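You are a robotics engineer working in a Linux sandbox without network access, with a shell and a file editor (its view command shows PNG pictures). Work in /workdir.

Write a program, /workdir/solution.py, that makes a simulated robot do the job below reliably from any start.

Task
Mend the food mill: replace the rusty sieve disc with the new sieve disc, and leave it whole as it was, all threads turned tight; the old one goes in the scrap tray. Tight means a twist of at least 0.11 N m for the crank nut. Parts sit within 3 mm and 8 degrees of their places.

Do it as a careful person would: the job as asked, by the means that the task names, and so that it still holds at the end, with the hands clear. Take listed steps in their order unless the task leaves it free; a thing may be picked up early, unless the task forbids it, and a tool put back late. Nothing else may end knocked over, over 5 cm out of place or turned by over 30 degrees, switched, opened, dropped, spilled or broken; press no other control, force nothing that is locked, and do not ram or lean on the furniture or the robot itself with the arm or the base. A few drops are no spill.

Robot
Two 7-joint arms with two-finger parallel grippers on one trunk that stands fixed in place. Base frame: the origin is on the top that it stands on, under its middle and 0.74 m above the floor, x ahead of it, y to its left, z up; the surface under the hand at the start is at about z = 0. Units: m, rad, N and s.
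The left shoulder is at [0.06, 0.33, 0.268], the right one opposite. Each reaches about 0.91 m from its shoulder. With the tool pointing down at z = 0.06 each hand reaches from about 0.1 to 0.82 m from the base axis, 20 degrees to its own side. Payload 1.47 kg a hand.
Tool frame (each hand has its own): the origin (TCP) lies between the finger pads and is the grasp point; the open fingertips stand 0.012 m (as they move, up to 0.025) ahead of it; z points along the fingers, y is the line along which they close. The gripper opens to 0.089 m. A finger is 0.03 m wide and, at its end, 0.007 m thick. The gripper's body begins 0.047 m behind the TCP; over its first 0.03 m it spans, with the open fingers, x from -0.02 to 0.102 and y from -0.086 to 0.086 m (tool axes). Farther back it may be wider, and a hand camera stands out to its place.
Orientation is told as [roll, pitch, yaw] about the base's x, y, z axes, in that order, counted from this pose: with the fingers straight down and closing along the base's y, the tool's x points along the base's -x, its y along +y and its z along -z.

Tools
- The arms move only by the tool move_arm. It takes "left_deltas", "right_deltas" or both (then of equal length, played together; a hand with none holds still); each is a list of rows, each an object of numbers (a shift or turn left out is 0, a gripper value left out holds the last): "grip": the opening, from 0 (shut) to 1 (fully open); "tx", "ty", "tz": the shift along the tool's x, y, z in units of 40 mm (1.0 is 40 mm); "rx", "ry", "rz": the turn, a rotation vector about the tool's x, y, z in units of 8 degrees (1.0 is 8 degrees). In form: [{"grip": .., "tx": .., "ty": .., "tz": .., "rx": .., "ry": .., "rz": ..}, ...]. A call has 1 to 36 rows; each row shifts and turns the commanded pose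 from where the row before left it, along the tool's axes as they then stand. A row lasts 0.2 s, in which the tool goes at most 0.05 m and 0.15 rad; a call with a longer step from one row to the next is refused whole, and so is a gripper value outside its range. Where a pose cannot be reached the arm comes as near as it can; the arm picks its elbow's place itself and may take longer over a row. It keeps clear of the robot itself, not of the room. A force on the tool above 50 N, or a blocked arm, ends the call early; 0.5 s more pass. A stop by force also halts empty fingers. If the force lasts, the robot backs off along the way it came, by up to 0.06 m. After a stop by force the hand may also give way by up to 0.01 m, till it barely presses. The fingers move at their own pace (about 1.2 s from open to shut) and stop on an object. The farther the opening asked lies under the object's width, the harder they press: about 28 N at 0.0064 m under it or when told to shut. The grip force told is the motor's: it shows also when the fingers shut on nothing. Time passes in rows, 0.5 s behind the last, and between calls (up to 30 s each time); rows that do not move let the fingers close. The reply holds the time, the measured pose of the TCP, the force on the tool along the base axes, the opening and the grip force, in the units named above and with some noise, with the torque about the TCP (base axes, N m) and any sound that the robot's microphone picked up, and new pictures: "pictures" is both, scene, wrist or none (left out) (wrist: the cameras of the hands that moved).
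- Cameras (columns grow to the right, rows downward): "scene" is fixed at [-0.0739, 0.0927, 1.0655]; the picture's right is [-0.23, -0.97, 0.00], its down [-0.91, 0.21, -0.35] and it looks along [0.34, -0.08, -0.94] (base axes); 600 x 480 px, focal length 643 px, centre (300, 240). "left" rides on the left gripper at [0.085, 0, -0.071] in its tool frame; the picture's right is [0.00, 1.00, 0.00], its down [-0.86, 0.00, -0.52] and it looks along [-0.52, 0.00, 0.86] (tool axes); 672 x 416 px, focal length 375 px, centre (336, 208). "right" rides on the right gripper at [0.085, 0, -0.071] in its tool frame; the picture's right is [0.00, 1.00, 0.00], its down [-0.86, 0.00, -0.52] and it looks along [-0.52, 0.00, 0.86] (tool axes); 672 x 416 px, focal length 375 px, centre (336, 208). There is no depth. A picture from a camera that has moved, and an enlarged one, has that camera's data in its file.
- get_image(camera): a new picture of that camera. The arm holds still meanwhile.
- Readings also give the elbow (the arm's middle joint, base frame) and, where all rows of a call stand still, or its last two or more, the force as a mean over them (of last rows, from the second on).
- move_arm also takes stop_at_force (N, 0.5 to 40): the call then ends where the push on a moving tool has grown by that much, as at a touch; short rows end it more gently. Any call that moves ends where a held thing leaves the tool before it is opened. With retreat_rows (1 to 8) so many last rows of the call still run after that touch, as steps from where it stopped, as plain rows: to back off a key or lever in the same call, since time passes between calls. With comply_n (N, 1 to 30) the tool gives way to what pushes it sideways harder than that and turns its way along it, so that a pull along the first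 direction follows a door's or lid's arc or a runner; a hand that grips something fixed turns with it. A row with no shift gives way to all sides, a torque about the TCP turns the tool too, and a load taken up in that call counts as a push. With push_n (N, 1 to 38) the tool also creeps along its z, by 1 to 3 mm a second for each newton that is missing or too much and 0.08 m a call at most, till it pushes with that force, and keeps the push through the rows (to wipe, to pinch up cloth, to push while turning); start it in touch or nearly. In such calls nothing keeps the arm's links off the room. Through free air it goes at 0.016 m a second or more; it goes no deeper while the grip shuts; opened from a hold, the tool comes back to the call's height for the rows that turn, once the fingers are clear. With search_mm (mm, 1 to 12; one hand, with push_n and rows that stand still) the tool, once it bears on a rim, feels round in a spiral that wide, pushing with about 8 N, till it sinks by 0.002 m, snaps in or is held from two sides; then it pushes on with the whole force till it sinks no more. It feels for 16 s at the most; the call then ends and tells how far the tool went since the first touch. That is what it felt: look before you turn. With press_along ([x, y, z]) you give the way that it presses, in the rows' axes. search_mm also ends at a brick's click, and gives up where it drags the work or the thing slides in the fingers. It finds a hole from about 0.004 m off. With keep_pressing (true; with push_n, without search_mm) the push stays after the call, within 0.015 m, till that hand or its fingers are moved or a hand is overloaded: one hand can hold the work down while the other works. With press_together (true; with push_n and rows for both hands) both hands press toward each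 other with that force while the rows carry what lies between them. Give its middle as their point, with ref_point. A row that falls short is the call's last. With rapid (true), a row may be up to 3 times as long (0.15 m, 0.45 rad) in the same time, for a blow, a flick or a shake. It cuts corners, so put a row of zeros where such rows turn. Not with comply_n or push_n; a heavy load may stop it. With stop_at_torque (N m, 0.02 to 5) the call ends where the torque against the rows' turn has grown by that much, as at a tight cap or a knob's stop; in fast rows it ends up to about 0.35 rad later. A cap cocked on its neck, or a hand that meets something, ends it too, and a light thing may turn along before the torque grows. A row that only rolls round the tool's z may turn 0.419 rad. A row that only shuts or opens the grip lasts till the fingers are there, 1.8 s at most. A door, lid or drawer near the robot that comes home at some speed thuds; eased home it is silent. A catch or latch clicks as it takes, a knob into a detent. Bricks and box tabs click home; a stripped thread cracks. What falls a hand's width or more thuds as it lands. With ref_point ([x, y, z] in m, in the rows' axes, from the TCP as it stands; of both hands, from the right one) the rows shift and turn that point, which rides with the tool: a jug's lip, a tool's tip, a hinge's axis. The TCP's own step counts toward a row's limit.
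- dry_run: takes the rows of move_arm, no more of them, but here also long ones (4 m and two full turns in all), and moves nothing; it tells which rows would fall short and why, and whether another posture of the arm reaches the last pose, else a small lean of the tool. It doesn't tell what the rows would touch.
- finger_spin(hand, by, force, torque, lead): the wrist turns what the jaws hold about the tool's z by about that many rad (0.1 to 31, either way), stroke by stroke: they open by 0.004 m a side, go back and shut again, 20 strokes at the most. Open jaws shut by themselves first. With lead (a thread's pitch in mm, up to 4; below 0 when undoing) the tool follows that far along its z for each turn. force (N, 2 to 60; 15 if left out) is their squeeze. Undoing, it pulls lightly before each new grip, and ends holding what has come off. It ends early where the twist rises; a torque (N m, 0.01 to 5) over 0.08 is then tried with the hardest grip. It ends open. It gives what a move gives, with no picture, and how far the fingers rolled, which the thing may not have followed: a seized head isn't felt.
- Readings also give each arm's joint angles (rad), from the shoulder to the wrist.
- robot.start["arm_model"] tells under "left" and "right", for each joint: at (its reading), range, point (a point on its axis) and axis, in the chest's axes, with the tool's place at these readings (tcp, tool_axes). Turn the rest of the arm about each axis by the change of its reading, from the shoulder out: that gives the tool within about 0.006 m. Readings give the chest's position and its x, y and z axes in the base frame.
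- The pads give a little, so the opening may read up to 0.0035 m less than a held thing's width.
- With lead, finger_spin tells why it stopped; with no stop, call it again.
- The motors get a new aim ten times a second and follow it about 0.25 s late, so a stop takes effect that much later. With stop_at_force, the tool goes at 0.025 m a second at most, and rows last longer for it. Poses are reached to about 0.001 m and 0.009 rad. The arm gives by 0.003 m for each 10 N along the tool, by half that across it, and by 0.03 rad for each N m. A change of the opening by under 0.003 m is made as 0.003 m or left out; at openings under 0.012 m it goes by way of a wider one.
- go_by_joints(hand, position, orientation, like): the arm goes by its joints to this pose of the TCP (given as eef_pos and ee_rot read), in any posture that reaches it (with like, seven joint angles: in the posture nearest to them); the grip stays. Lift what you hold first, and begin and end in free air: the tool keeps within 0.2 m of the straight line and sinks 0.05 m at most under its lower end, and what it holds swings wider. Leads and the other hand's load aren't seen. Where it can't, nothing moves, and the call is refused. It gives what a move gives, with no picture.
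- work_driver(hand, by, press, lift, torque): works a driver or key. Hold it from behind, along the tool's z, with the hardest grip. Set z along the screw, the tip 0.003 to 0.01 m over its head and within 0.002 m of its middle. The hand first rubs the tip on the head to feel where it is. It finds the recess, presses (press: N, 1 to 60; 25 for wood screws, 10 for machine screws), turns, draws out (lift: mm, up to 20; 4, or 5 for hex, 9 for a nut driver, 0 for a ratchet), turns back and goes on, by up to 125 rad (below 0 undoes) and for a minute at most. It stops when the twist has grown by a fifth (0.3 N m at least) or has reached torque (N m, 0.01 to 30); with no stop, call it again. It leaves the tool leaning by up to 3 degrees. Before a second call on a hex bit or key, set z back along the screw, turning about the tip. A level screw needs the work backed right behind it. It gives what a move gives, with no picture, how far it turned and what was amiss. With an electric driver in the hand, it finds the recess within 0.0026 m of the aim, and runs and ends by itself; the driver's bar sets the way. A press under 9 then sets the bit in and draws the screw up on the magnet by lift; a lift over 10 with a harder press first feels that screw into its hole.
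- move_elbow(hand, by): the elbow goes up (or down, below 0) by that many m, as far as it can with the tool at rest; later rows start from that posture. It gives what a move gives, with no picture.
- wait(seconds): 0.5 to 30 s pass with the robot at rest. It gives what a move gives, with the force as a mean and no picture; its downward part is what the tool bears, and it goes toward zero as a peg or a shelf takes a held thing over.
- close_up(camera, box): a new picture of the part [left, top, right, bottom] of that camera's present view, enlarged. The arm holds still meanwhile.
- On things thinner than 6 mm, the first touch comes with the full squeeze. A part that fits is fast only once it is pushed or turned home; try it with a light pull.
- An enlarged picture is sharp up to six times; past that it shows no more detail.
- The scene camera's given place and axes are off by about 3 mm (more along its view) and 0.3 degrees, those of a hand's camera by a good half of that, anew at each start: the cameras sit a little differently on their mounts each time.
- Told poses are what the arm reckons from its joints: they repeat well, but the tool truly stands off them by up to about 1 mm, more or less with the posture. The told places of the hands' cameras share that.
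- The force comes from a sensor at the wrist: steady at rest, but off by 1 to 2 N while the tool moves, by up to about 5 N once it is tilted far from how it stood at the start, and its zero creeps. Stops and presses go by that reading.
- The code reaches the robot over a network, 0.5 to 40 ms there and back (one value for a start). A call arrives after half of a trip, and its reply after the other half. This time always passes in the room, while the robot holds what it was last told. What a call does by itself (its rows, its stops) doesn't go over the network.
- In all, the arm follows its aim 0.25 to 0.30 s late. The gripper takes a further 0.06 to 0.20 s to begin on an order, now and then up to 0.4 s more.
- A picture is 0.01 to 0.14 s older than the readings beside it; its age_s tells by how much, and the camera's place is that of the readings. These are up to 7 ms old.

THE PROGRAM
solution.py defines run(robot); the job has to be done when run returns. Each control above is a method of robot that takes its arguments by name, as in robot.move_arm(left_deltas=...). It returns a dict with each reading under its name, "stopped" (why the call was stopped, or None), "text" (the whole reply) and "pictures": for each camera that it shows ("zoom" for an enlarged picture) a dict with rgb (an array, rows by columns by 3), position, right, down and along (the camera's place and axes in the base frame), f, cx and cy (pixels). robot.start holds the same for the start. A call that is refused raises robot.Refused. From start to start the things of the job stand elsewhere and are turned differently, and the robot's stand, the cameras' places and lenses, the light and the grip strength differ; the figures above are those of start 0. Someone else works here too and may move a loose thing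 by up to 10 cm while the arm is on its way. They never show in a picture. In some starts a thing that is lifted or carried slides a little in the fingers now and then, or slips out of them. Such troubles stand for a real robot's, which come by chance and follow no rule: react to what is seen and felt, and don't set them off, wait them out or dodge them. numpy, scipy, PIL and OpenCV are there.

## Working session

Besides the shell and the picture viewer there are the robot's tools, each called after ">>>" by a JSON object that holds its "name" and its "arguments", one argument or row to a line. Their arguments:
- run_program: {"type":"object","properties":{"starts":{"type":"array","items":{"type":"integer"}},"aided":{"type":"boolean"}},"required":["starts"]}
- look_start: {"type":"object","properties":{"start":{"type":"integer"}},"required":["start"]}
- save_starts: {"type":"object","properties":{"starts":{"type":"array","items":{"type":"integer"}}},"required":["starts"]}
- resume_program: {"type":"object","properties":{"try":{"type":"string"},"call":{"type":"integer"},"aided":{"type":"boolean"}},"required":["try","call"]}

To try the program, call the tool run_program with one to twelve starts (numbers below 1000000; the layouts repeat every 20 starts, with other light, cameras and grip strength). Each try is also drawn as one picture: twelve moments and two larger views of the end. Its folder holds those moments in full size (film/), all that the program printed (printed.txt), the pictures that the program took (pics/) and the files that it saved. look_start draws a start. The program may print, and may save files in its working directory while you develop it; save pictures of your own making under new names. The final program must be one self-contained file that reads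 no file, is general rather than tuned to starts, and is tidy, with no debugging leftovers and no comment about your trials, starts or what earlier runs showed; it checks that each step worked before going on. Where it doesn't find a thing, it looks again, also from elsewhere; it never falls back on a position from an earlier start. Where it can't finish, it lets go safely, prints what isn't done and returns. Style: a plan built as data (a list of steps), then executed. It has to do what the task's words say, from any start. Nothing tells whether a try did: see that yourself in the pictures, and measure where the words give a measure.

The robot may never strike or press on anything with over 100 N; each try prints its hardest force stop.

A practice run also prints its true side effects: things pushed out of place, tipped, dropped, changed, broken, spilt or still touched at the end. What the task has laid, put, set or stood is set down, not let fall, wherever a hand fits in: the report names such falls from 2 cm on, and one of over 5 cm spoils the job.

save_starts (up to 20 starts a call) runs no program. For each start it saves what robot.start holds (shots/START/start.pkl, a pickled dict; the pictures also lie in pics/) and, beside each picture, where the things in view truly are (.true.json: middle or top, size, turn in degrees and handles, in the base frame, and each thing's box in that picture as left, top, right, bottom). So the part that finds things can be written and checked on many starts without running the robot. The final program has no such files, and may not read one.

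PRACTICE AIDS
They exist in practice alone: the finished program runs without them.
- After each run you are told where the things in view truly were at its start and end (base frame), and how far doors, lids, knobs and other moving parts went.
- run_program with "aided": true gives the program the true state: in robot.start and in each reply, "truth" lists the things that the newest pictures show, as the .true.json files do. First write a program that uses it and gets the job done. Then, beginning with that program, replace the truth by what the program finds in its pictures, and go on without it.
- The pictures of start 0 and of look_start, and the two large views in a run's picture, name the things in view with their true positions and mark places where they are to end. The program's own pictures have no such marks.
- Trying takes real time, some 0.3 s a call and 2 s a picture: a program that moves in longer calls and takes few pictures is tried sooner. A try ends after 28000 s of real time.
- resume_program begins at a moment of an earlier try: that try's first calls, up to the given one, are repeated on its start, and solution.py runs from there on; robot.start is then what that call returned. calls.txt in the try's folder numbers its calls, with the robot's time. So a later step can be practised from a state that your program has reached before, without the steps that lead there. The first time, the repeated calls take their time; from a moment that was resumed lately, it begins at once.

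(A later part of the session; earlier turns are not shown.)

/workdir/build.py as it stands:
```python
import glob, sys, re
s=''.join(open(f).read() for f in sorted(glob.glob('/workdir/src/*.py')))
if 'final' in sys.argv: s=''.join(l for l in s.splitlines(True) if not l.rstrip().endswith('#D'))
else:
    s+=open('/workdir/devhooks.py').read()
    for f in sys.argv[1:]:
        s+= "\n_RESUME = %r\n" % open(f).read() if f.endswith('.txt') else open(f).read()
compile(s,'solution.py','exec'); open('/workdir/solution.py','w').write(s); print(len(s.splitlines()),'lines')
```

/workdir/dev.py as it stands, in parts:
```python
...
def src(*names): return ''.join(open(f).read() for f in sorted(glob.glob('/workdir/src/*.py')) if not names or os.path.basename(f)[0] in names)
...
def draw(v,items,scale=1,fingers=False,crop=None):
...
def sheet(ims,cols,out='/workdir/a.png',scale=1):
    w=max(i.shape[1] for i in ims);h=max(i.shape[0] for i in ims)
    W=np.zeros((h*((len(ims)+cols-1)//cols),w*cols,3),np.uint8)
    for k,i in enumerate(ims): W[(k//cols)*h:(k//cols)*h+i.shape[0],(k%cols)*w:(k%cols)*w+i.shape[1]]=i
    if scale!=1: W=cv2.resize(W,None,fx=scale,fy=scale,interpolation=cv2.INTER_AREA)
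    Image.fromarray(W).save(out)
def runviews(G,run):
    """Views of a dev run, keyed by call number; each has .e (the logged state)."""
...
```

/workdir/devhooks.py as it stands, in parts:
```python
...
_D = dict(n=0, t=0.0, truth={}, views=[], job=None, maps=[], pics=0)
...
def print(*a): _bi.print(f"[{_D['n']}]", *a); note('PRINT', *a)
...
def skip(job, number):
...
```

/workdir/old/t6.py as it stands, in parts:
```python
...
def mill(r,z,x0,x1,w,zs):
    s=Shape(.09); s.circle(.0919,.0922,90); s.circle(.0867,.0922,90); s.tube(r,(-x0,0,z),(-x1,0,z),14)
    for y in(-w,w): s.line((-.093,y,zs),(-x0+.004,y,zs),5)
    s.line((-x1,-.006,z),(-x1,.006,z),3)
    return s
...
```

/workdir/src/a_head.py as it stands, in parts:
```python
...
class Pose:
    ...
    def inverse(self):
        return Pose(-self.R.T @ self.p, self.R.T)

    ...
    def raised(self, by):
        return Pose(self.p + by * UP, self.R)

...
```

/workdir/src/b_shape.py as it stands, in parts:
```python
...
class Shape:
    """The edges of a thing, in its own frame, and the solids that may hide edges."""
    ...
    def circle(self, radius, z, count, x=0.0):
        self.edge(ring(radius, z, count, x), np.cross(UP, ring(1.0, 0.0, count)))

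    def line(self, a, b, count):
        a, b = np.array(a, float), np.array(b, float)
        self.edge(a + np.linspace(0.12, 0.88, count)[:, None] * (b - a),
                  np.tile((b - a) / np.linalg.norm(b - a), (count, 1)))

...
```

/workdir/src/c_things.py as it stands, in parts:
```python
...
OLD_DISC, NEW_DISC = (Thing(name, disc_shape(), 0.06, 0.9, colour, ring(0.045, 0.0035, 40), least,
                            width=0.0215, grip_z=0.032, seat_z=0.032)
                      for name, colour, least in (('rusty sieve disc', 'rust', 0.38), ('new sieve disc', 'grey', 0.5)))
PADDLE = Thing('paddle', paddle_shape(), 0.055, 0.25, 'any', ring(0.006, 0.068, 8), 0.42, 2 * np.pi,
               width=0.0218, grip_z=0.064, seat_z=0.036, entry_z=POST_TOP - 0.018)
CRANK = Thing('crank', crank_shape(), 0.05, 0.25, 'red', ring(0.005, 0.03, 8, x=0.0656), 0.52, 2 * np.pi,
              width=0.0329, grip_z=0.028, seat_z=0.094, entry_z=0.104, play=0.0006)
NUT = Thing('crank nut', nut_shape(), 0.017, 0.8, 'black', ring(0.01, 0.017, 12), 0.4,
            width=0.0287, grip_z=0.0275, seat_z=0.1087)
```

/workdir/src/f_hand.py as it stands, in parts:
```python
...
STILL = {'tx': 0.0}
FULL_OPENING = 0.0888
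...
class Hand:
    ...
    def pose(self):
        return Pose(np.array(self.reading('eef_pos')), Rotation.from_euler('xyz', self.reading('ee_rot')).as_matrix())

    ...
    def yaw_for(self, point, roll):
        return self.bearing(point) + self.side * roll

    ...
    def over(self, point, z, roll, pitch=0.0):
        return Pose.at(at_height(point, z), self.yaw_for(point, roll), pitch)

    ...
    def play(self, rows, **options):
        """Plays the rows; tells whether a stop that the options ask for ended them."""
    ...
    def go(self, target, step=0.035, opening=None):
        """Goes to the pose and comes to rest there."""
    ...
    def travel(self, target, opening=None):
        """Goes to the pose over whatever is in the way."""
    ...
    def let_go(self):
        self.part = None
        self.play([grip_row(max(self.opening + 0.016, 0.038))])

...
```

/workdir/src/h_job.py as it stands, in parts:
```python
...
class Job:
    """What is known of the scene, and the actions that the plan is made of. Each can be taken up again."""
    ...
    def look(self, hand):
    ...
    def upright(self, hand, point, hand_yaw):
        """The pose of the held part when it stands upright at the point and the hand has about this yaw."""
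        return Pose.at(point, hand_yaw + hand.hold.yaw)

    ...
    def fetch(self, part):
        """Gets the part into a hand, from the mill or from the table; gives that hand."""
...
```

```bash
cd /workdir && python3 - <<'EOF'
from dev import *
exec(src('a','b','c','d','e')); G=globals()
L=pickle.load(open('runs/022_start10/views.pkl','rb'))
for e in L[-4:]: print(e['n'],e['hand'],e['pose'][0],np.degrees(Pose(*e['pose']).yaw).round(),e['joints'])
for s in range(20):
    T={}
    for f in glob.glob(f'shots/{s}/**/*.true.json',recursive=True):
        d=json.load(open(f)); 
        for t in (d if isinstance(d,list) else d.get('things',d.values())): T[t['name']]=t
    c=T.get('sieve disc',{}).get('centre'); m=T.get('crank nut',{}).get('centre')
    print(s,c,c and round(np.hypot(c[0]-.06,c[1]+.33),3),m,T.get('leaflet',{}).get('centre'))
EOF
sed -n 150,176p runs/022_start10/calls.txt | tr '\n' ';'
```

```text
141 left [0.2888 0.3873 0.1705] -54.0 [-0.091, -0.829, -0.154, 2.866, -0.124, 1.107, 2.068]
144 left [0.2869 0.3902 0.0997] -54.0 [-0.115, -0.656, -0.182, 2.997, -0.145, 0.817, 2.049]
149 left [0.3003 0.3714 0.1141] -54.0 [-0.073, -0.648, -0.11, 2.948, -0.091, 0.86, 2.107]
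158 right [ 0.1643 -0.1793  0.0947] -168.0 [0.688, -1.052, 0.41, 3.159, 0.422, 1.038, 0.468]
0 [0.349, -0.301, 0.01] 0.29 [0.219, -0.04, 0.117] [0.572, -0.148, 0.133]
1 [0.336, -0.268, 0.01] 0.283 [0.203, -0.066, 0.117] [0.601, 0.019, 0.133]
2 [0.332, -0.313, 0.01] 0.273 [0.309, -0.09, 0.117] [0.592, -0.04, 0.133]
3 [0.303, -0.353, 0.01] 0.244 [0.222, -0.089, 0.117] [0.608, -0.1, 0.133]
4 [0.338, -0.249, 0.01] 0.29 [0.304, -0.031, 0.117] [0.592, -0.022, 0.133]
5 None None [0.398, -0.066, 0.117] [0.668, -0.004, 0.133]
6 [0.241, -0.284, 0.01] 0.187 [0.334, -0.095, 0.117] [0.621, -0.071, 0.133]
7 [0.245, -0.293, 0.01] 0.189 [0.313, -0.048, 0.117] [0.652, -0.005, 0.133]
8 [0.209, -0.45, 0.01] 0.191 [0.384, -0.197, 0.117] [0.647, -0.24, 0.133]
9 [0.227, -0.27, 0.01] 0.177 [0.313, -0.068, 0.117] [0.585, 0.006, 0.133]
10 [0.162, -0.181, 0.01] 0.181 [0.334, 0.062, 0.117] [0.615, 0.063, 0.133]
11 [0.296, -0.238, 0.01] 0.253 [0.249, -0.035, 0.117] [0.646, 0.01, 0.133]
12 [0.116, -0.158, 0.01] 0.181 [0.399, -0.044, 0.117] [0.649, 0.078, 0.133]
13 [0.287, -0.333, 0.01] 0.227 [0.284, -0.087, 0.117] [0.56, 0.083, 0.133]
14 [0.272, -0.299, 0.01] 0.214 [0.241, -0.053, 0.117] [0.569, -0.094, 0.133]
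15 [0.224, -0.271, 0.01] 0.174 [0.358, -0.049, 0.117] [0.65, -0.02, 0.133]
16 [0.293, -0.42, 0.01] 0.25 [0.378, -0.192, 0.117] [0.621, -0.137, 0.133]
17 [0.202, -0.295, 0.01] 0.146 [0.202, -0.089, 0.117] [0.549, 0.059, 0.133]
18 [0.161, -0.181, 0.01] 0.18 [0.377, 0.028, 0.117] [0.653, 0.132, 0.133]
19 [0.37, -0.336, 0.01] 0.31 [0.192, -0.096, 0.117] [0.535, -0.016, 0.133]
150 304.9 s move_arm;151 309.6 s move_arm;152 310.4 s move_arm;153 318.2 s move_arm;154 320.1 s move_arm;155 325.9 s move_arm;156 330.2 s move_arm;157 331.6 s move_arm;158 331.6 s get_image;159 332.6 s move_arm;160 336.4 s move_arm;161 342.1 s move_arm;162 349.9 s move_arm;163 351.5 s move_arm;164 353.2 s move_arm;165 354.8 s go_by_joints;166 355.6 s move_arm;167 356.3 s move_arm;168 357.1 s move_arm;169 357.8 s move_arm;170 358.6 s move_arm;171 359.4 s move_arm;172 360.1 s move_arm;173 367.9 s move_arm;174 370.1 s move_arm;
```

```bash
cd /workdir
cp -r src old/src_v1; grep "=====" runs/022_start4/log.txt; cat > x2.py <<'EOF'

def drop(job, part, place, yaw=None):
    hand = job.fetch(part)
    yaw = hand.yaw_for(place, hand.easy_roll) if yaw is None else yaw
    hand.travel(job.upright(hand, np.array(place), yaw) @ hand.hold.inverse())
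    hand.let_go(); hand.play([STILL] * 3)
    return hand
def shoot(job, hand, place):
    for roll, z in ((1.3, 0.2), (3.1, 0.2), (4.9, 0.2)):
        hand.travel(hand.over(place, z, roll), opening=FULL_OPENING); job.look(hand)
    print({k: (t['centre'], t['tilt']) for k, t in _D['truth'].items() if k in ('crank nut', 'mill crank', 'mill paddle', 'sieve disc')})
def run(robot):
    job = Job(robot); skip(job, 99)
    _experiment(job)
EOF
cat > x3.py <<'EOF'

def _experiment(job):
    print({k.name: v.p for k, v in job.lying.items()})
    m = job.mill.p
    drop(job, NEW_DISC, m + [0.012, -0.02, 0.147])
    for part, place in ((PADDLE, (0.45, -0.45, 0.147)), (CRANK, (0.33, -0.4, 0.147)), (NUT, (0.42, -0.3, 0.147))):
        hand = drop(job, part, place)
    shoot(job, hand, m)
    shoot(job, hand, np.array([0.4, -0.4, 0]))
EOF
n=$(grep "===== put the new" runs/022_start4/log.txt | sed 's/.*\[\([0-9]*\) .*/\1/'); echo $n; python3 build.py runs/022_start4/state_$n.txt x2.py x3.py
```

```text
  [0 0s] ===== find the mill, the tray and the new disc
  [10 18s] ===== note how the mill is built
  [18 38s] ===== undo the crank nut and lay it aside
  [80 170s] ===== lift the crank off and lay it aside
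  [98 204s] ===== lift the paddle out and lay it aside
  [116 240s] ===== put the rusty disc in the scrap tray
  [147 302s] ===== put the new disc in
  [168 343s] ===== put the paddle back
  [187 379s] ===== put the crank back
  [217 431s] ===== start the crank nut on its thread
  [221 438s] ===== start the crank nut on its thread
  [246 494s] ===== turn the crank nut tight
  [263 569s] ===== check that the mill is whole
  [268 577s] ===== take the hands clear
147
1616 lines
```

>>> {"name": "resume_program", "arguments": {
  "try": "022_start4",
  "call": 147,
  "aided": true
}}

```text
start 4: the program crashed; ended at 385 s after 44 calls; force stops 0; side effects: none; picture: runs/029_start4/film.png
truly, at the start (base frame, m): food mill bowl middle [0.317, 0.02, 0.059], turned -95.0 degrees; sieve disc middle [0.338, -0.249, 0.01], turned -3.0 degrees; mill paddle middle [0.303, -0.039, 0.07], turned -95.0 degrees; mill crank middle [0.301, -0.063, 0.11], turned -95.0 degrees; crank nut middle [0.304, -0.031, 0.117], turned -95.0 degrees; rusty sieve disc middle [0.304, -0.031, 0.042], turned -95.0 degrees; scrap tray inside top [0.3, 0.27, 0.004], turned -90.0 degrees; leaflet middle [0.592, -0.022, 0.133], turned -105.0 degrees; scrap tray middle [0.3, 0.27, 0.01], turned -90.0 degrees
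truly, at the end (base frame, m): food mill bowl middle [0.317, 0.02, 0.059], turned -94.0 degrees; sieve disc middle [0.322, -0.032, 0.059], turned 85.0 degrees; mill paddle middle [0.458, -0.445, 0.03], turned -6.0 degrees; mill crank middle [0.367, -0.369, 0.017], turned -132.0 degrees; crank nut middle [0.178, 0.14, 0.009], turned 56.0 degrees; rusty sieve disc middle [0.301, 0.272, 0.014], turned -42.0 degrees; scrap tray inside top [0.3, 0.27, 0.004], turned -90.0 degrees; scrap tray middle [0.3, 0.27, 0.01], turned -90.0 degrees
[147] {'scrap tray': array([0.3005, 0.2718, 0.    ]), 'new sieve disc': array([ 0.3389, -0.2486,  0.    ]), 'crank nut': array([0.179 , 0.1398, 0.    ]), 'crank': array([ 0.4704, -0.3807,  0.    ]), 'paddle': array([ 0.3101, -0.4403,  0.    ]), 'rusty sieve disc': array([0.3018, 0.2727, 0.004 ])}
[173] SOUND thud
[186] SOUND thud
Traceback (most recent call last):
  File "solution.py", line 841, in travel
    self.go(above, opening=opening)
    ~~~~~~~^^^^^^^^^^^^^^^^^^^^^^^^
  File "solution.py", line 792, in go
    raise OutOfReach(f'the {self.name} hand fell short of {target.p.round(3)}')
<run_path>.OutOfReach: the right hand fell short of [0.179 0.14  0.171]

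During handling of the above exception, another exception occurred:

Traceback (most recent call last):
  File "solution.py", line 1607, in run
    _experiment(job)
    ~~~~~~~~~~~^^^^^
  File "solution.py", line 1614, in _experiment
    hand = drop(job, part, place)
  File "solution.py", line 1596, in drop
    hand = job.fetch(part)
  File "solution.py", line 1175, in fetch
    self.grip(hand, part)
    ~~~~~~~~~^^^^^^^^^^^^
  File "solution.py", line 1193, in grip
    hand.travel(above(self.grasp_for(hand, part)), opening=part.width + 0.02)
    ~~~~~~~~~~~^^^^^^^^^^^^^^^^^^^^^^^^^^^^^^^^^^^^^^^^^^^^^^^^^^^^^^^^^^^^^^
  File "solution.py", line 843, in travel
    self.swing_to(above)
    ~~~~~~~~~~~~~^^^^^^^
  File "solution.py", line 862, in swing_to
    self.go(target)
    ~~~~~~~^^^^^^^^
  File "solution.py", line 792, in go
    raise OutOfReach(f'the {self.name} hand fell short of {target.p.round(3)}')
<run_path>.OutOfReach: the right hand fell short of [0.179 0.14  0.171]
```

```bash
cd /workdir && cat > x3.py <<'EOF'

def _experiment(job):
    m = job.mill.p
    drop(job, NEW_DISC, m + [0.012, -0.02, 0.147])
    for part, place in ((PADDLE, (0.45, -0.45, 0.147)), (CRANK, (0.33, -0.4, 0.147))):
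        hand = drop(job, part, place)
    shoot(job, hand, m)
    shoot(job, hand, np.array([0.4, -0.4, 0]))
    job.too_far.add((job.right, NUT))
    hand = job.fetch(NUT)
    hand.travel(hand.over((0.33, 0.11), 0.25, hand.easy_roll)); 
    hand.go(hand.over((0.38, 0.14), 0.3, 3.14, 0.0)); hand.go(hand.over((0.38, 0.14), 0.3, 3.14, -1.0)); hand.go(hand.over((0.38, 0.14), 0.15, 3.14, -1.0))
    hand.let_go(); hand.go(hand.pose.raised(0.1))
    shoot(job, hand, np.array([0.38, 0.14, 0]))
EOF
python3 build.py runs/022_start4/state_147.txt x2.py x3.py
```

```text
1621 lines
```

>>> {"name": "resume_program", "arguments": {
  "try": "022_start4",
  "call": 147,
  "aided": true
}}

```text
start 4: the program ran to its end; ended at 464 s after 80 calls; force stops 0; side effects: none; picture: runs/030_start4/film.png
truly, at the start (base frame, m): food mill bowl middle [0.317, 0.02, 0.059], turned -95.0 degrees; sieve disc middle [0.338, -0.249, 0.01], turned -3.0 degrees; mill paddle middle [0.303, -0.039, 0.07], turned -95.0 degrees; mill crank middle [0.301, -0.063, 0.11], turned -95.0 degrees; crank nut middle [0.304, -0.031, 0.117], turned -95.0 degrees; rusty sieve disc middle [0.304, -0.031, 0.042], turned -95.0 degrees; scrap tray inside top [0.3, 0.27, 0.004], turned -90.0 degrees; leaflet middle [0.592, -0.022, 0.133], turned -105.0 degrees; scrap tray middle [0.3, 0.27, 0.01], turned -90.0 degrees
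truly, at the end (base frame, m): food mill bowl middle [0.317, 0.02, 0.059], turned -94.0 degrees; sieve disc middle [0.322, -0.032, 0.059], turned 85.0 degrees; mill paddle middle [0.447, -0.477, 0.034], turned -170.0 degrees; mill crank middle [0.35, -0.404, 0.017], turned -134.0 degrees; crank nut middle [0.342, 0.323, 0.014], turned 130.0 degrees; rusty sieve disc middle [0.301, 0.272, 0.014], turned -42.0 degrees; scrap tray inside top [0.3, 0.27, 0.004], turned -90.0 degrees; scrap tray middle [0.3, 0.27, 0.01], turned -90.0 degrees; leaflet middle [0.592, -0.022, 0.133], turned -105.0 degrees
[172] SOUND thud
[191] SOUND thud
[198] {'sieve disc': ([0.322, -0.032, 0.059], 88), 'mill paddle': ([0.447, -0.477, 0.034], 0), 'mill crank': ([0.35, -0.404, 0.017], 0), 'crank nut': ([0.178, 0.14, 0.009], 0)}
[204] {'sieve disc': ([0.322, -0.032, 0.059], 88), 'mill paddle': ([0.447, -0.477, 0.034], 0), 'mill crank': ([0.35, -0.404, 0.017], 0), 'crank nut': ([0.178, 0.14, 0.009], 0)}
[220] SOUND thud
[227] {'sieve disc': ([0.322, -0.032, 0.059], 88), 'mill paddle': ([0.447, -0.477, 0.034], 0), 'mill crank': ([0.35, -0.404, 0.017], 0), 'crank nut': ([0.342, 0.323, 0.014], 11)}
```

```bash
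cd /workdir && cat > t4.py <<'EOF'
from dev import *
exec(src('a','b','c','d','e')); G=globals()
V=runviews(G,'030_start4')
ns=[n for n in V.ns if V.E[n][0]['opening']>.08][-9:]; print(ns)
sheet([V(n).rgb for n in ns],3,scale=0.8)
EOF
python3 t4.py
```

```text
[194, 196, 198, 200, 202, 204, 223, 225, 227]
```

View /workdir/a.png

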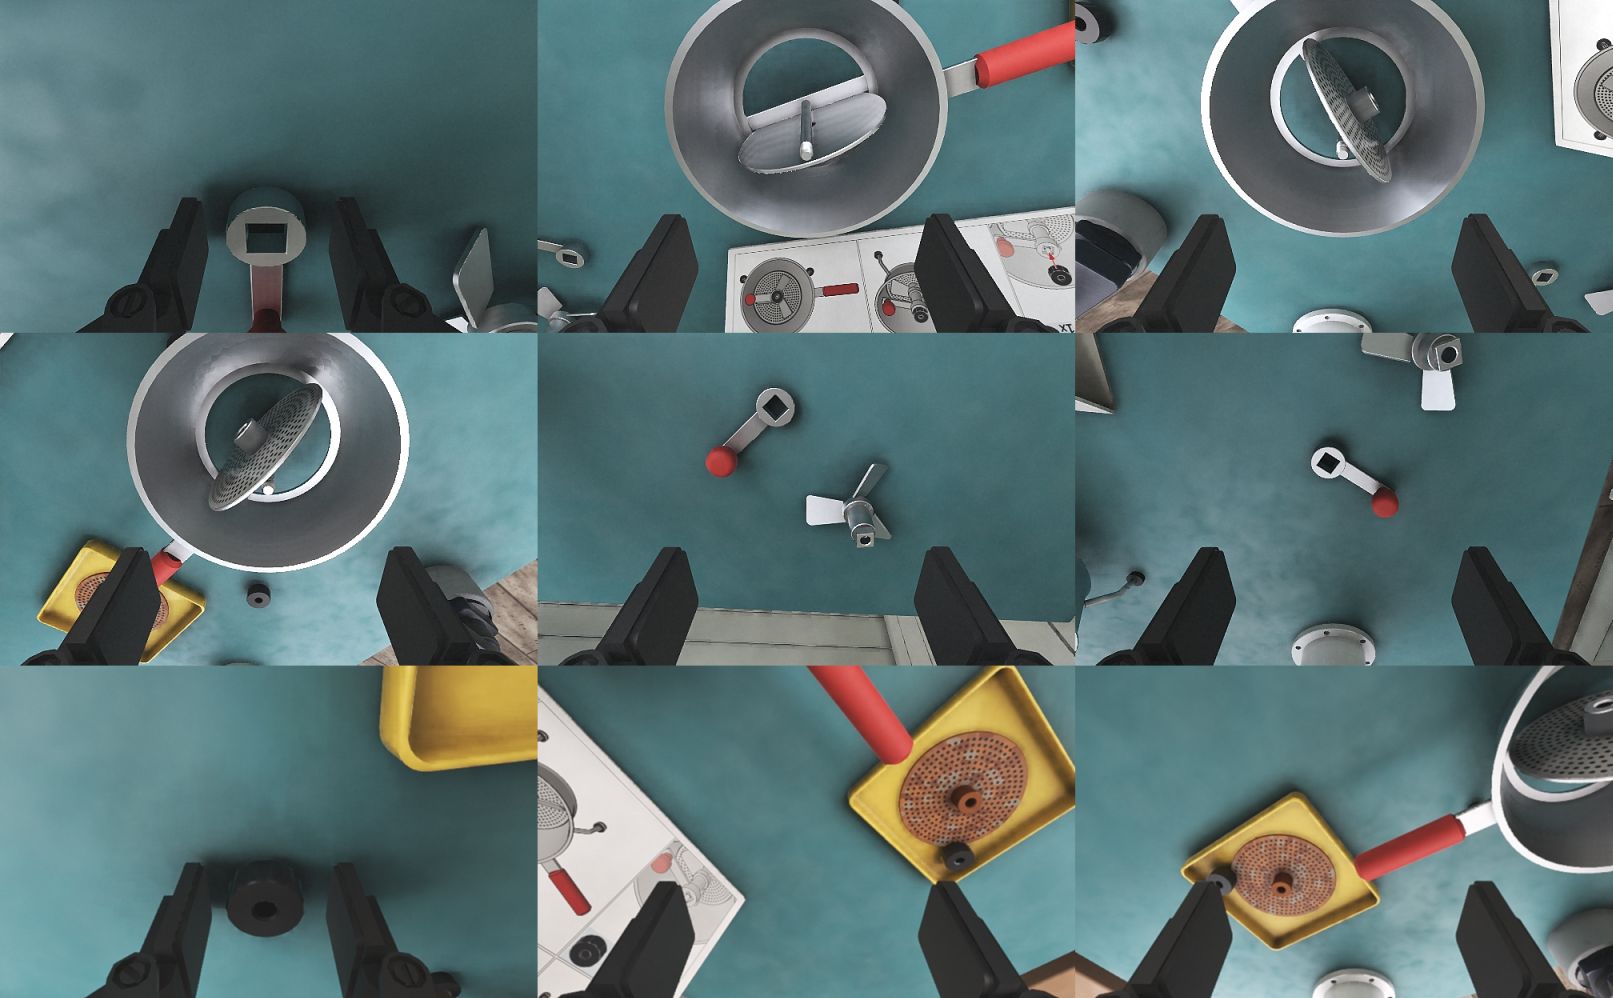

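```bash
cd /workdir && sed -n '/check that the mill/,$p' runs/022_start9/log.txt | cut -c1-170 | head -24; echo; grep -v tug runs/022_start6/log.txt | sed -n '/put the new disc in/,/put the paddle/p' | cut -c1-210 | head -16; cat ed.py
```

```text
  [250 559s] ===== check that the mill is whole
  [253 562s] rim 0.8247 [ 0.313  -0.0674  0.    ]
  [253 562s]    truth food mill bowl err mm [ 1.4 -0.3  0. ] yaw -89.9 -91.0 tilt 0.0 0 at [0.321, -0.016, 0.059]
  [255 566s] rim 0.9616 [ 0.3129 -0.0674  0.    ]
  [255 566s]    truth food mill bowl err mm [ 1.2 -0.2  0. ] yaw -89.9 -91.0 tilt 0.0 0 at [0.321, -0.016, 0.059]
  [255 566s] near crank nut 0.625 [312.9 -67.5 108.7] -89.9362 [-0.3747  0.4468 -0.    ] 1
  [255 566s]    truth crank nut err mm [ 0.9 -0.5  0.2] yaw -89.9 44.0 tilt 0.6 0 at [0.312, -0.067, 0.117]
  [255 566s] near crank 0.5613 [314.3 -66.4  94.1] -93.4655 [ 2.9  5.1 -0. ] 2
  [255 566s]    truth crank err mm [-1.5 -1.4 -2. ] yaw -93.5 -91.0 tilt 5.9 1 at [0.313, -0.098, 0.11]
  [255 566s] PRINT check that the mill is whole: the crank does not sit in its place
  [255 566s] ===== check that the mill is whole
  [258 572s] rim 0.9514 [ 0.3128 -0.0674  0.    ]
  [258 572s]    truth food mill bowl err mm [ 1.2 -0.2  0. ] yaw -89.9 -91.0 tilt 0.0 0 at [0.321, -0.016, 0.059]
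  [260 576s] rim 0.8703 [ 0.313  -0.0673  0.    ]
  [260 576s] handle 0.8951 -90.3549
  [260 576s]    truth food mill bowl err mm [ 1.4 -0.2  0. ] yaw -90.4 -91.0 tilt 0.0 0 at [0.321, -0.016, 0.059]
  [260 576s] near crank nut 0.5938 [312.7 -67.3 108.8] -90.3589 [-1.   0.5  0. ] 1
  [260 576s]    truth crank nut err mm [ 0.7 -0.3  0.3] yaw -90.4 44.0 tilt 1.1 0 at [0.312, -0.067, 0.117]
  [260 576s] near crank 0.5735 [313.4 -67.1  92.7] -91.5721 [2.3 1.3 0. ] 2
  [260 576s]    truth crank err mm [-1.1 -1.1 -1.2] yaw -91.6 -91.0 tilt 2.6 1 at [0.313, -0.098, 0.11]
  [260 576s] near paddle 0.599 [313.2 -66.7  34.8] -90.8093 [-0.1986  0.8437 -0.    ] 1
  [260 576s]    truth paddle err mm [ 1.2 -0.7 -1.2] yaw -90.8 -90.0 tilt 0.9 0 at [0.312, -0.075, 0.07]
  [260 576s] near new sieve disc 0.6993 [312.8 -67.   31.5] 5.8389 [ 0.2665  0.7522 -0.    ] 1
  [260 576s]    truth new sieve disc err mm [-0.2  0.  -0.5] yaw 5.8 -163.0 tilt 0.8 0 at [0.313, -0.067, 0.042]

  [152 316s] ===== put the new disc in
  [157 328s] standing new sieve disc [(0.87, array([ 0.24 , -0.285,  0.   ]), 1.0)]
  [157 328s]    truth new sieve disc err mm [-0.8 -0.6  0. ] yaw 0.0 -93.0 tilt 0.0 0 at [0.241, -0.284, 0.01]
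  [162 336s] near new sieve disc 0.0488 [ 239.2 -290.4    0. ] 0.0 [0. 0. 0.] 1
  [162 336s] PRINT put the new disc in: the new sieve disc is not where it was expected
  [163 342s] ===== put the new disc in
  [167 348s] standing new sieve disc [(0.03, array([ 0.24, -0.29,  0.  ]), 0.28205128205128205), (0.83, array([ 0.236, -0.368,  0.   ]), 1.0)]
  [167 348s]    truth new sieve disc err mm [-1.2 -0.1  0. ] yaw 0.0 -93.0 tilt 0.0 0 at [0.237, -0.368, 0.01]
  [170 352s] PRINT put the new disc in: the left hand fell short of [ 0.236 -0.354  0.271]
  [170 352s] ===== put the new disc in
  [176 371s] standing new sieve disc [(0.85, array([ 0.235, -0.368,  0.   ]), 1.0)]
  [176 371s]    truth new sieve disc err mm [-1.7  0.1  0. ] yaw 0.0 -93.0 tilt 0.0 0 at [0.237, -0.368, 0.01]
  [180 378s] near new sieve disc 0.724 [ 236.  -368.1    0. ] 0.0 [0. 0. 0.] 1
  [180 378s]    truth new sieve disc err mm [-1.  -0.1  0. ] yaw 0.0 -93.0 tilt 0.0 0 at [0.237, -0.368, 0.01]
  [184 385s] held new sieve disc 0.7662 [ -0.2   0.2 -30.7] [-0.2601  0.5394 -0.    ] 0.0008 | 0.7822 [ -0.3   0.3 -30.5] [-0.1775  0.4023  0.    ] 0.0005
  [184 385s]    truth new sieve disc err mm [-0.6 -0.2  0.1] yaw 11.0 -82.0 tilt 0.9 0 at [0.331, -0.096, 0.156]
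def sub(f,a,b,n=1):
    f='/workdir/src/'+f if '/' not in f else f
    s=open(f).read(); assert s.count(a)>=1,(f,a); assert n==0 or s.count(a)==1,('ambiguous',f,a); open(f,'w').write(s.replace(a,b))
```

```bash
cd /workdir && cat > t4.py <<'EOF'
from dev import *
exec(src('a','b','c','d','e')); G=globals()
V=runviews(G,'030_start4'); ims=[]
for n in (194,196,198):
    v=V(n); s=Shape((0,0,0)); s.circle(0.055,0.032,40); s.circle(0.061,0.032,40); s.circle(.0867,.0922,40)
    for y in (-.006,.006): s.line((-.055,y,.032),(.055,y,.032),10)
    ims.append(draw(v,[(s,v.mill)],2,crop=(v.mill.p+[0,0,.04],(520,520))))
sheet(ims,3)
EOF
python3 t4.py
```

```text
(no output)
```

View /workdir/a.png

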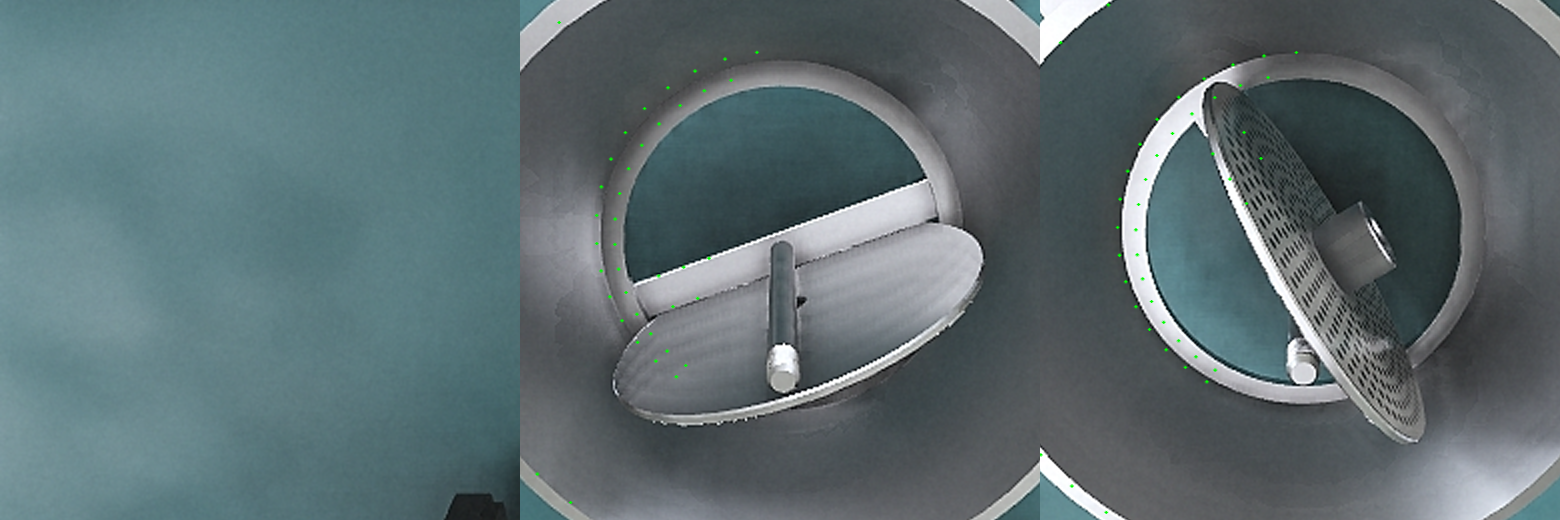

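```bash
cd /workdir; ls; wc -l src/*; cat build.py; cat devhooks.py; cat dev.py
```

```text
a.png
aided1.py
b.png
build.py
dev.py
devhooks.py
e1.py
ed.py
m0.png
m1.png
m2l.pkl
m2left.pkl
m2r.pkl
m2right.pkl
m9r.pkl
mj2.pkl
mj9.pkl
mont.py
mot1.py
old
pics
runs
shots
solution.py
src
start0
t1.py
t2.py
t3.py
t4.py
t5.py
x1.py
x2.py
x3.py
   92 src/a_head.py
   71 src/b_shape.py
  123 src/c_things.py
  162 src/d_view.py
  195 src/e_find.py
  254 src/f_hand.py
   32 src/g_table.py
  535 src/h_job.py
   52 src/i_plan.py
 1516 total
import glob, sys, re
s=''.join(open(f).read() for f in sorted(glob.glob('/workdir/src/*.py')))
if 'final' in sys.argv: s=''.join(l for l in s.splitlines(True) if not l.rstrip().endswith('#D'))
else:
    s+=open('/workdir/devhooks.py').read()
    for f in sys.argv[1:]:
        s+= "\n_RESUME = %r\n" % open(f).read() if f.endswith('.txt') else open(f).read()
compile(s,'solution.py','exec'); open('/workdir/solution.py','w').write(s); print(len(s.splitlines()),'lines')


# ======== development hooks
import pickle as _pk, traceback as _tb, time as _time
np.set_printoptions(suppress=True, precision=4, linewidth=200)
_D = dict(n=0, t=0.0, truth={}, views=[], job=None, maps=[], pics=0)
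_NAMES = {'new sieve disc': 'sieve disc', 'paddle': 'mill paddle', 'crank': 'mill crank'}
def _fmt(x):
    if isinstance(x, (float, np.floating)): return round(float(x), 4)
    if isinstance(x, np.ndarray): return x.round(4 if np.abs(x).max() < 1 else 1)
    return x
import builtins as _bi
def note(*a):
    with open('log.txt', 'a') as f: _bi.print(f"  [{_D['n']} {_D['t']:.0f}s]", *map(_fmt, a), file=f)
def print(*a): _bi.print(f"[{_D['n']}]", *a); note('PRINT', *a)
def log_call(link, control, arguments, reply):
    _D['n'] += 1; _D['t'] = reply.get('t', _D['t'])
    if reply.get('stopped') and 'asked' not in reply['stopped']: note('STOP', control, reply['stopped'])
    for k in reply:
        if 'sound' in k or 'hear' in k: print('SOUND', reply[k])
    if control == 'get_image': _D['truth'] = {t['name']: t for t in reply.get('truth') or []}
def log_view(job, hand, view):
    _D['job'] = job
    P = lambda p: None if p is None else (p.p.copy(), p.R.copy())
    _D['views'].append(dict(n=_D['n'], hand=hand.name, pose=P(hand.pose), opening=hand.opening, mount=P(hand.mount), tint=hand.table_tint, part=hand.part and hand.part.name,
                            hold=P(hand.hold), mill=P(job.mill), fitted={k.name: P(v) for k, v in job.fitted.items()}, lying={k.name: P(v) for k, v in job.lying.items()}, truth=_D['truth'], joints=hand.reading('joint angles')))
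    _pk.dump(_D['views'], open('views.pkl', 'wb'))
def log_map(job, spot, cost):
    note('spot', spot, cost)
    im = np.dstack([job.table.known * 200] * 3).astype(np.uint8)
    for c, r in job.footprints(): im[job.table.distance(c) < r] = (200, 100, 0)
    im[job.table.distance(spot) < 0.02] = (0, 0, 255)
    cv2.imwrite(f"map{_D['n']}.png", cv2.resize(im.transpose(1, 0, 2)[::-1, ::-1], None, fx=4, fy=4, interpolation=cv2.INTER_NEAREST))
def compare(name, pose):
    t = _D['truth'].get(_NAMES.get(name, name))
    if not t or 'centre' not in t or pose is None: return
    off = {'crank': (0.0317, 0, 0.0168), 'paddle': (0.009, 0, 0.034), 'food mill bowl': (-0.0513, 0.0085, 0.059), 'crank nut': (0, 0, 0.0085)}.get(name, (0, 0, 0.01))
    a = np.radians(t['yaw'])
    c = Pose.at(pose.p, a + (0 if name in ('crank', 'paddle', 'food mill bowl') else 0)).apply(off) if name != 'crank' else pose.apply(off)
    note('   truth', name, 'err mm', ((c - t['centre']) * 1e3).round(1), 'yaw', round(np.degrees(pose.yaw), 1), t['yaw'], 'tilt', round(np.degrees(pose.tilt), 1), t['tilt'], 'at', t['centre'])
_run = run
def run(robot):
    try: _run(robot)
    except Exception: _tb.print_exc(); print(_tb.format_exc())
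    note('end')
import io as _io, base64 as _b64, zlib as _zl
_THINGS = {t.name: t for t in (TRAY, OLD_DISC, NEW_DISC, PADDLE, CRANK, NUT)}
_RESUME = None
def snapshot(job, step):
    class P(_pk.Pickler):
        def persistent_id(self, o):
            if isinstance(o, Thing): return ('T', o.name)
            if isinstance(o, Link): return ('L',)
            if isinstance(o, Hand): return ('H', o.name)
            if isinstance(o, Pose): return ('P', o.p.tolist(), o.R.tolist())
            if isinstance(o, Table): return ('M', np.packbits(o.known).tobytes())
    f = _io.BytesIO(); P(f).dump((PLAN.index(step) if step in PLAN else -1, _D['n'], job.__dict__, job.left.__dict__, job.right.__dict__))
    open(f"state_{_D['n']}.txt", 'w').write(_b64.b64encode(_zl.compress(f.getvalue())).decode())
def skip(job, number):
    global _RESUME
    if _RESUME is None: return False
    if isinstance(_RESUME, str):
        class U(_pk.Unpickler):
            def persistent_load(self, i):
                if i[0] == 'T': return _THINGS[i[1]]
                if i[0] == 'L': return job.left.link
                if i[0] == 'H': return hands[i[1]]
                if i[0] == 'P': return Pose(np.array(i[1]), np.array(i[2]))
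                t = Table(); t.known = np.unpackbits(np.frombuffer(i[1], np.uint8))[:t.known.size].reshape(t.known.shape).astype(bool); return t
        hands = dict(left=job.left, right=job.right)
        _RESUME, _D['n'], j, l, r = U(_io.BytesIO(_zl.decompress(_b64.b64decode(_RESUME)))).load()
        job.__dict__.update(j); job.left.__dict__.update(l); job.right.__dict__.update(r)
    if number < _RESUME: return True
    _RESUME = None
    return False
import numpy as np, cv2, json, glob, os, pickle, time
from PIL import Image
np.set_printoptions(suppress=True,precision=4,linewidth=200)
def src(*names): return ''.join(open(f).read() for f in sorted(glob.glob('/workdir/src/*.py')) if not names or os.path.basename(f)[0] in names)
VERBOSE=[True]
def note(*a):
    if VERBOSE[0]: print('     .',*[round(x,3) if isinstance(x,float) else x for x in a])
CAM=np.array([[0,1,0],[-0.8547,0,-0.5191],[-0.5191,0,0.8547]]).T
FLIP=np.diag([-1.,1,-1])
def loadpic(path):
    d=json.load(open(path[:-4]+'.json')); d['rgb']=np.array(Image.open(path).convert('RGB')); return d
def toolof(G,d):
    R=np.array([d['right'],d['down'],d['along']]).T@CAM.T
    return G['Pose'](np.array(d['position'])-R@np.array([0.0854,0,-0.0705]),R@FLIP)
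def view(G,path,opening=0.05,mount=None,tint=(-.35,0),hand=None):
    d=loadpic(path); v=G['View'](d,hand or toolof(G,d),opening,mount or G['Pose']()); v.table_tint=np.array(tint); v.rgb=d['rgb']; return v
def draw(v,items,scale=1,fingers=False,crop=None):
    im=cv2.resize(v.rgb,None,fx=scale,fy=scale,interpolation=cv2.INTER_CUBIC)
    if fingers:
        e=cv2.resize(v.free,None,fx=scale,fy=scale,interpolation=cv2.INTER_NEAREST); e=cv2.morphologyEx(e,cv2.MORPH_GRADIENT,np.ones((2,2),np.uint8))>0; im[e]=(0,128,255)
    for k,it in enumerate(items):
        sh,pose=it[:2]
        if pose is None: continue
        p,t=v.edges(sh,pose,it[2] if len(it)>2 else ())
        if len(p)==0: continue
        for q in (v.project(pose.apply(p))+0.5)*scale-0.5: cv2.circle(im,(int(round(q[0]*16)),int(round(q[1]*16))),16,[(0,255,0),(255,0,255),(255,255,0),(0,255,255)][k%4],-1,cv2.LINE_AA,4)
    if crop is not None:
        c=((v.project(np.array(crop[0]))+0.5)*scale).astype(int); w,h=crop[1]
        x=np.clip(c[0]-w//2,0,max(0,im.shape[1]-w)); y=np.clip(c[1]-h//2,0,max(0,im.shape[0]-h)); im=im[y:y+h,x:x+w]
    return im
def sheet(ims,cols,out='/workdir/a.png',scale=1):
    w=max(i.shape[1] for i in ims);h=max(i.shape[0] for i in ims)
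    W=np.zeros((h*((len(ims)+cols-1)//cols),w*cols,3),np.uint8)
    for k,i in enumerate(ims): W[(k//cols)*h:(k//cols)*h+i.shape[0],(k%cols)*w:(k%cols)*w+i.shape[1]]=i
    if scale!=1: W=cv2.resize(W,None,fx=scale,fy=scale,interpolation=cv2.INTER_AREA)
    Image.fromarray(W).save(out)
def runviews(G,run):
    """Views of a dev run, keyed by call number; each has .e (the logged state)."""
    L=pickle.load(open(glob.glob(f'/workdir/runs/{run}*/views.pkl')[0],'rb')); F=[f for f in sorted(glob.glob(f'/workdir/runs/{run}*/pics/*.png')) if '/000_' not in f]
    P=lambda p: None if p is None else G['Pose'](*p)
    T={t.name:t for t in map(G.get,('TRAY','OLD_DISC','NEW_DISC','PADDLE','CRANK','NUT'))}
    E={e['n']:(e,f) for e,f in zip(L,F)}
    def V(n,mount=None):
        e,f=E[n]; v=view(G,f,e['opening'],mount or P(e['mount']),e['tint'],P(e['pose'])); v.e=e; v.mill=P(e['mill']); v.hold=P(e['hold']); v.part=T.get(e['part'])
        v.fitted={T[k]:P(p) for k,p in e['fitted'].items()}; v.lying={T[k]:P(p) for k,p in e['lying'].items()}; v.truth=e['truth']; return v
    V.ns=list(E); V.E=E
    return V
```

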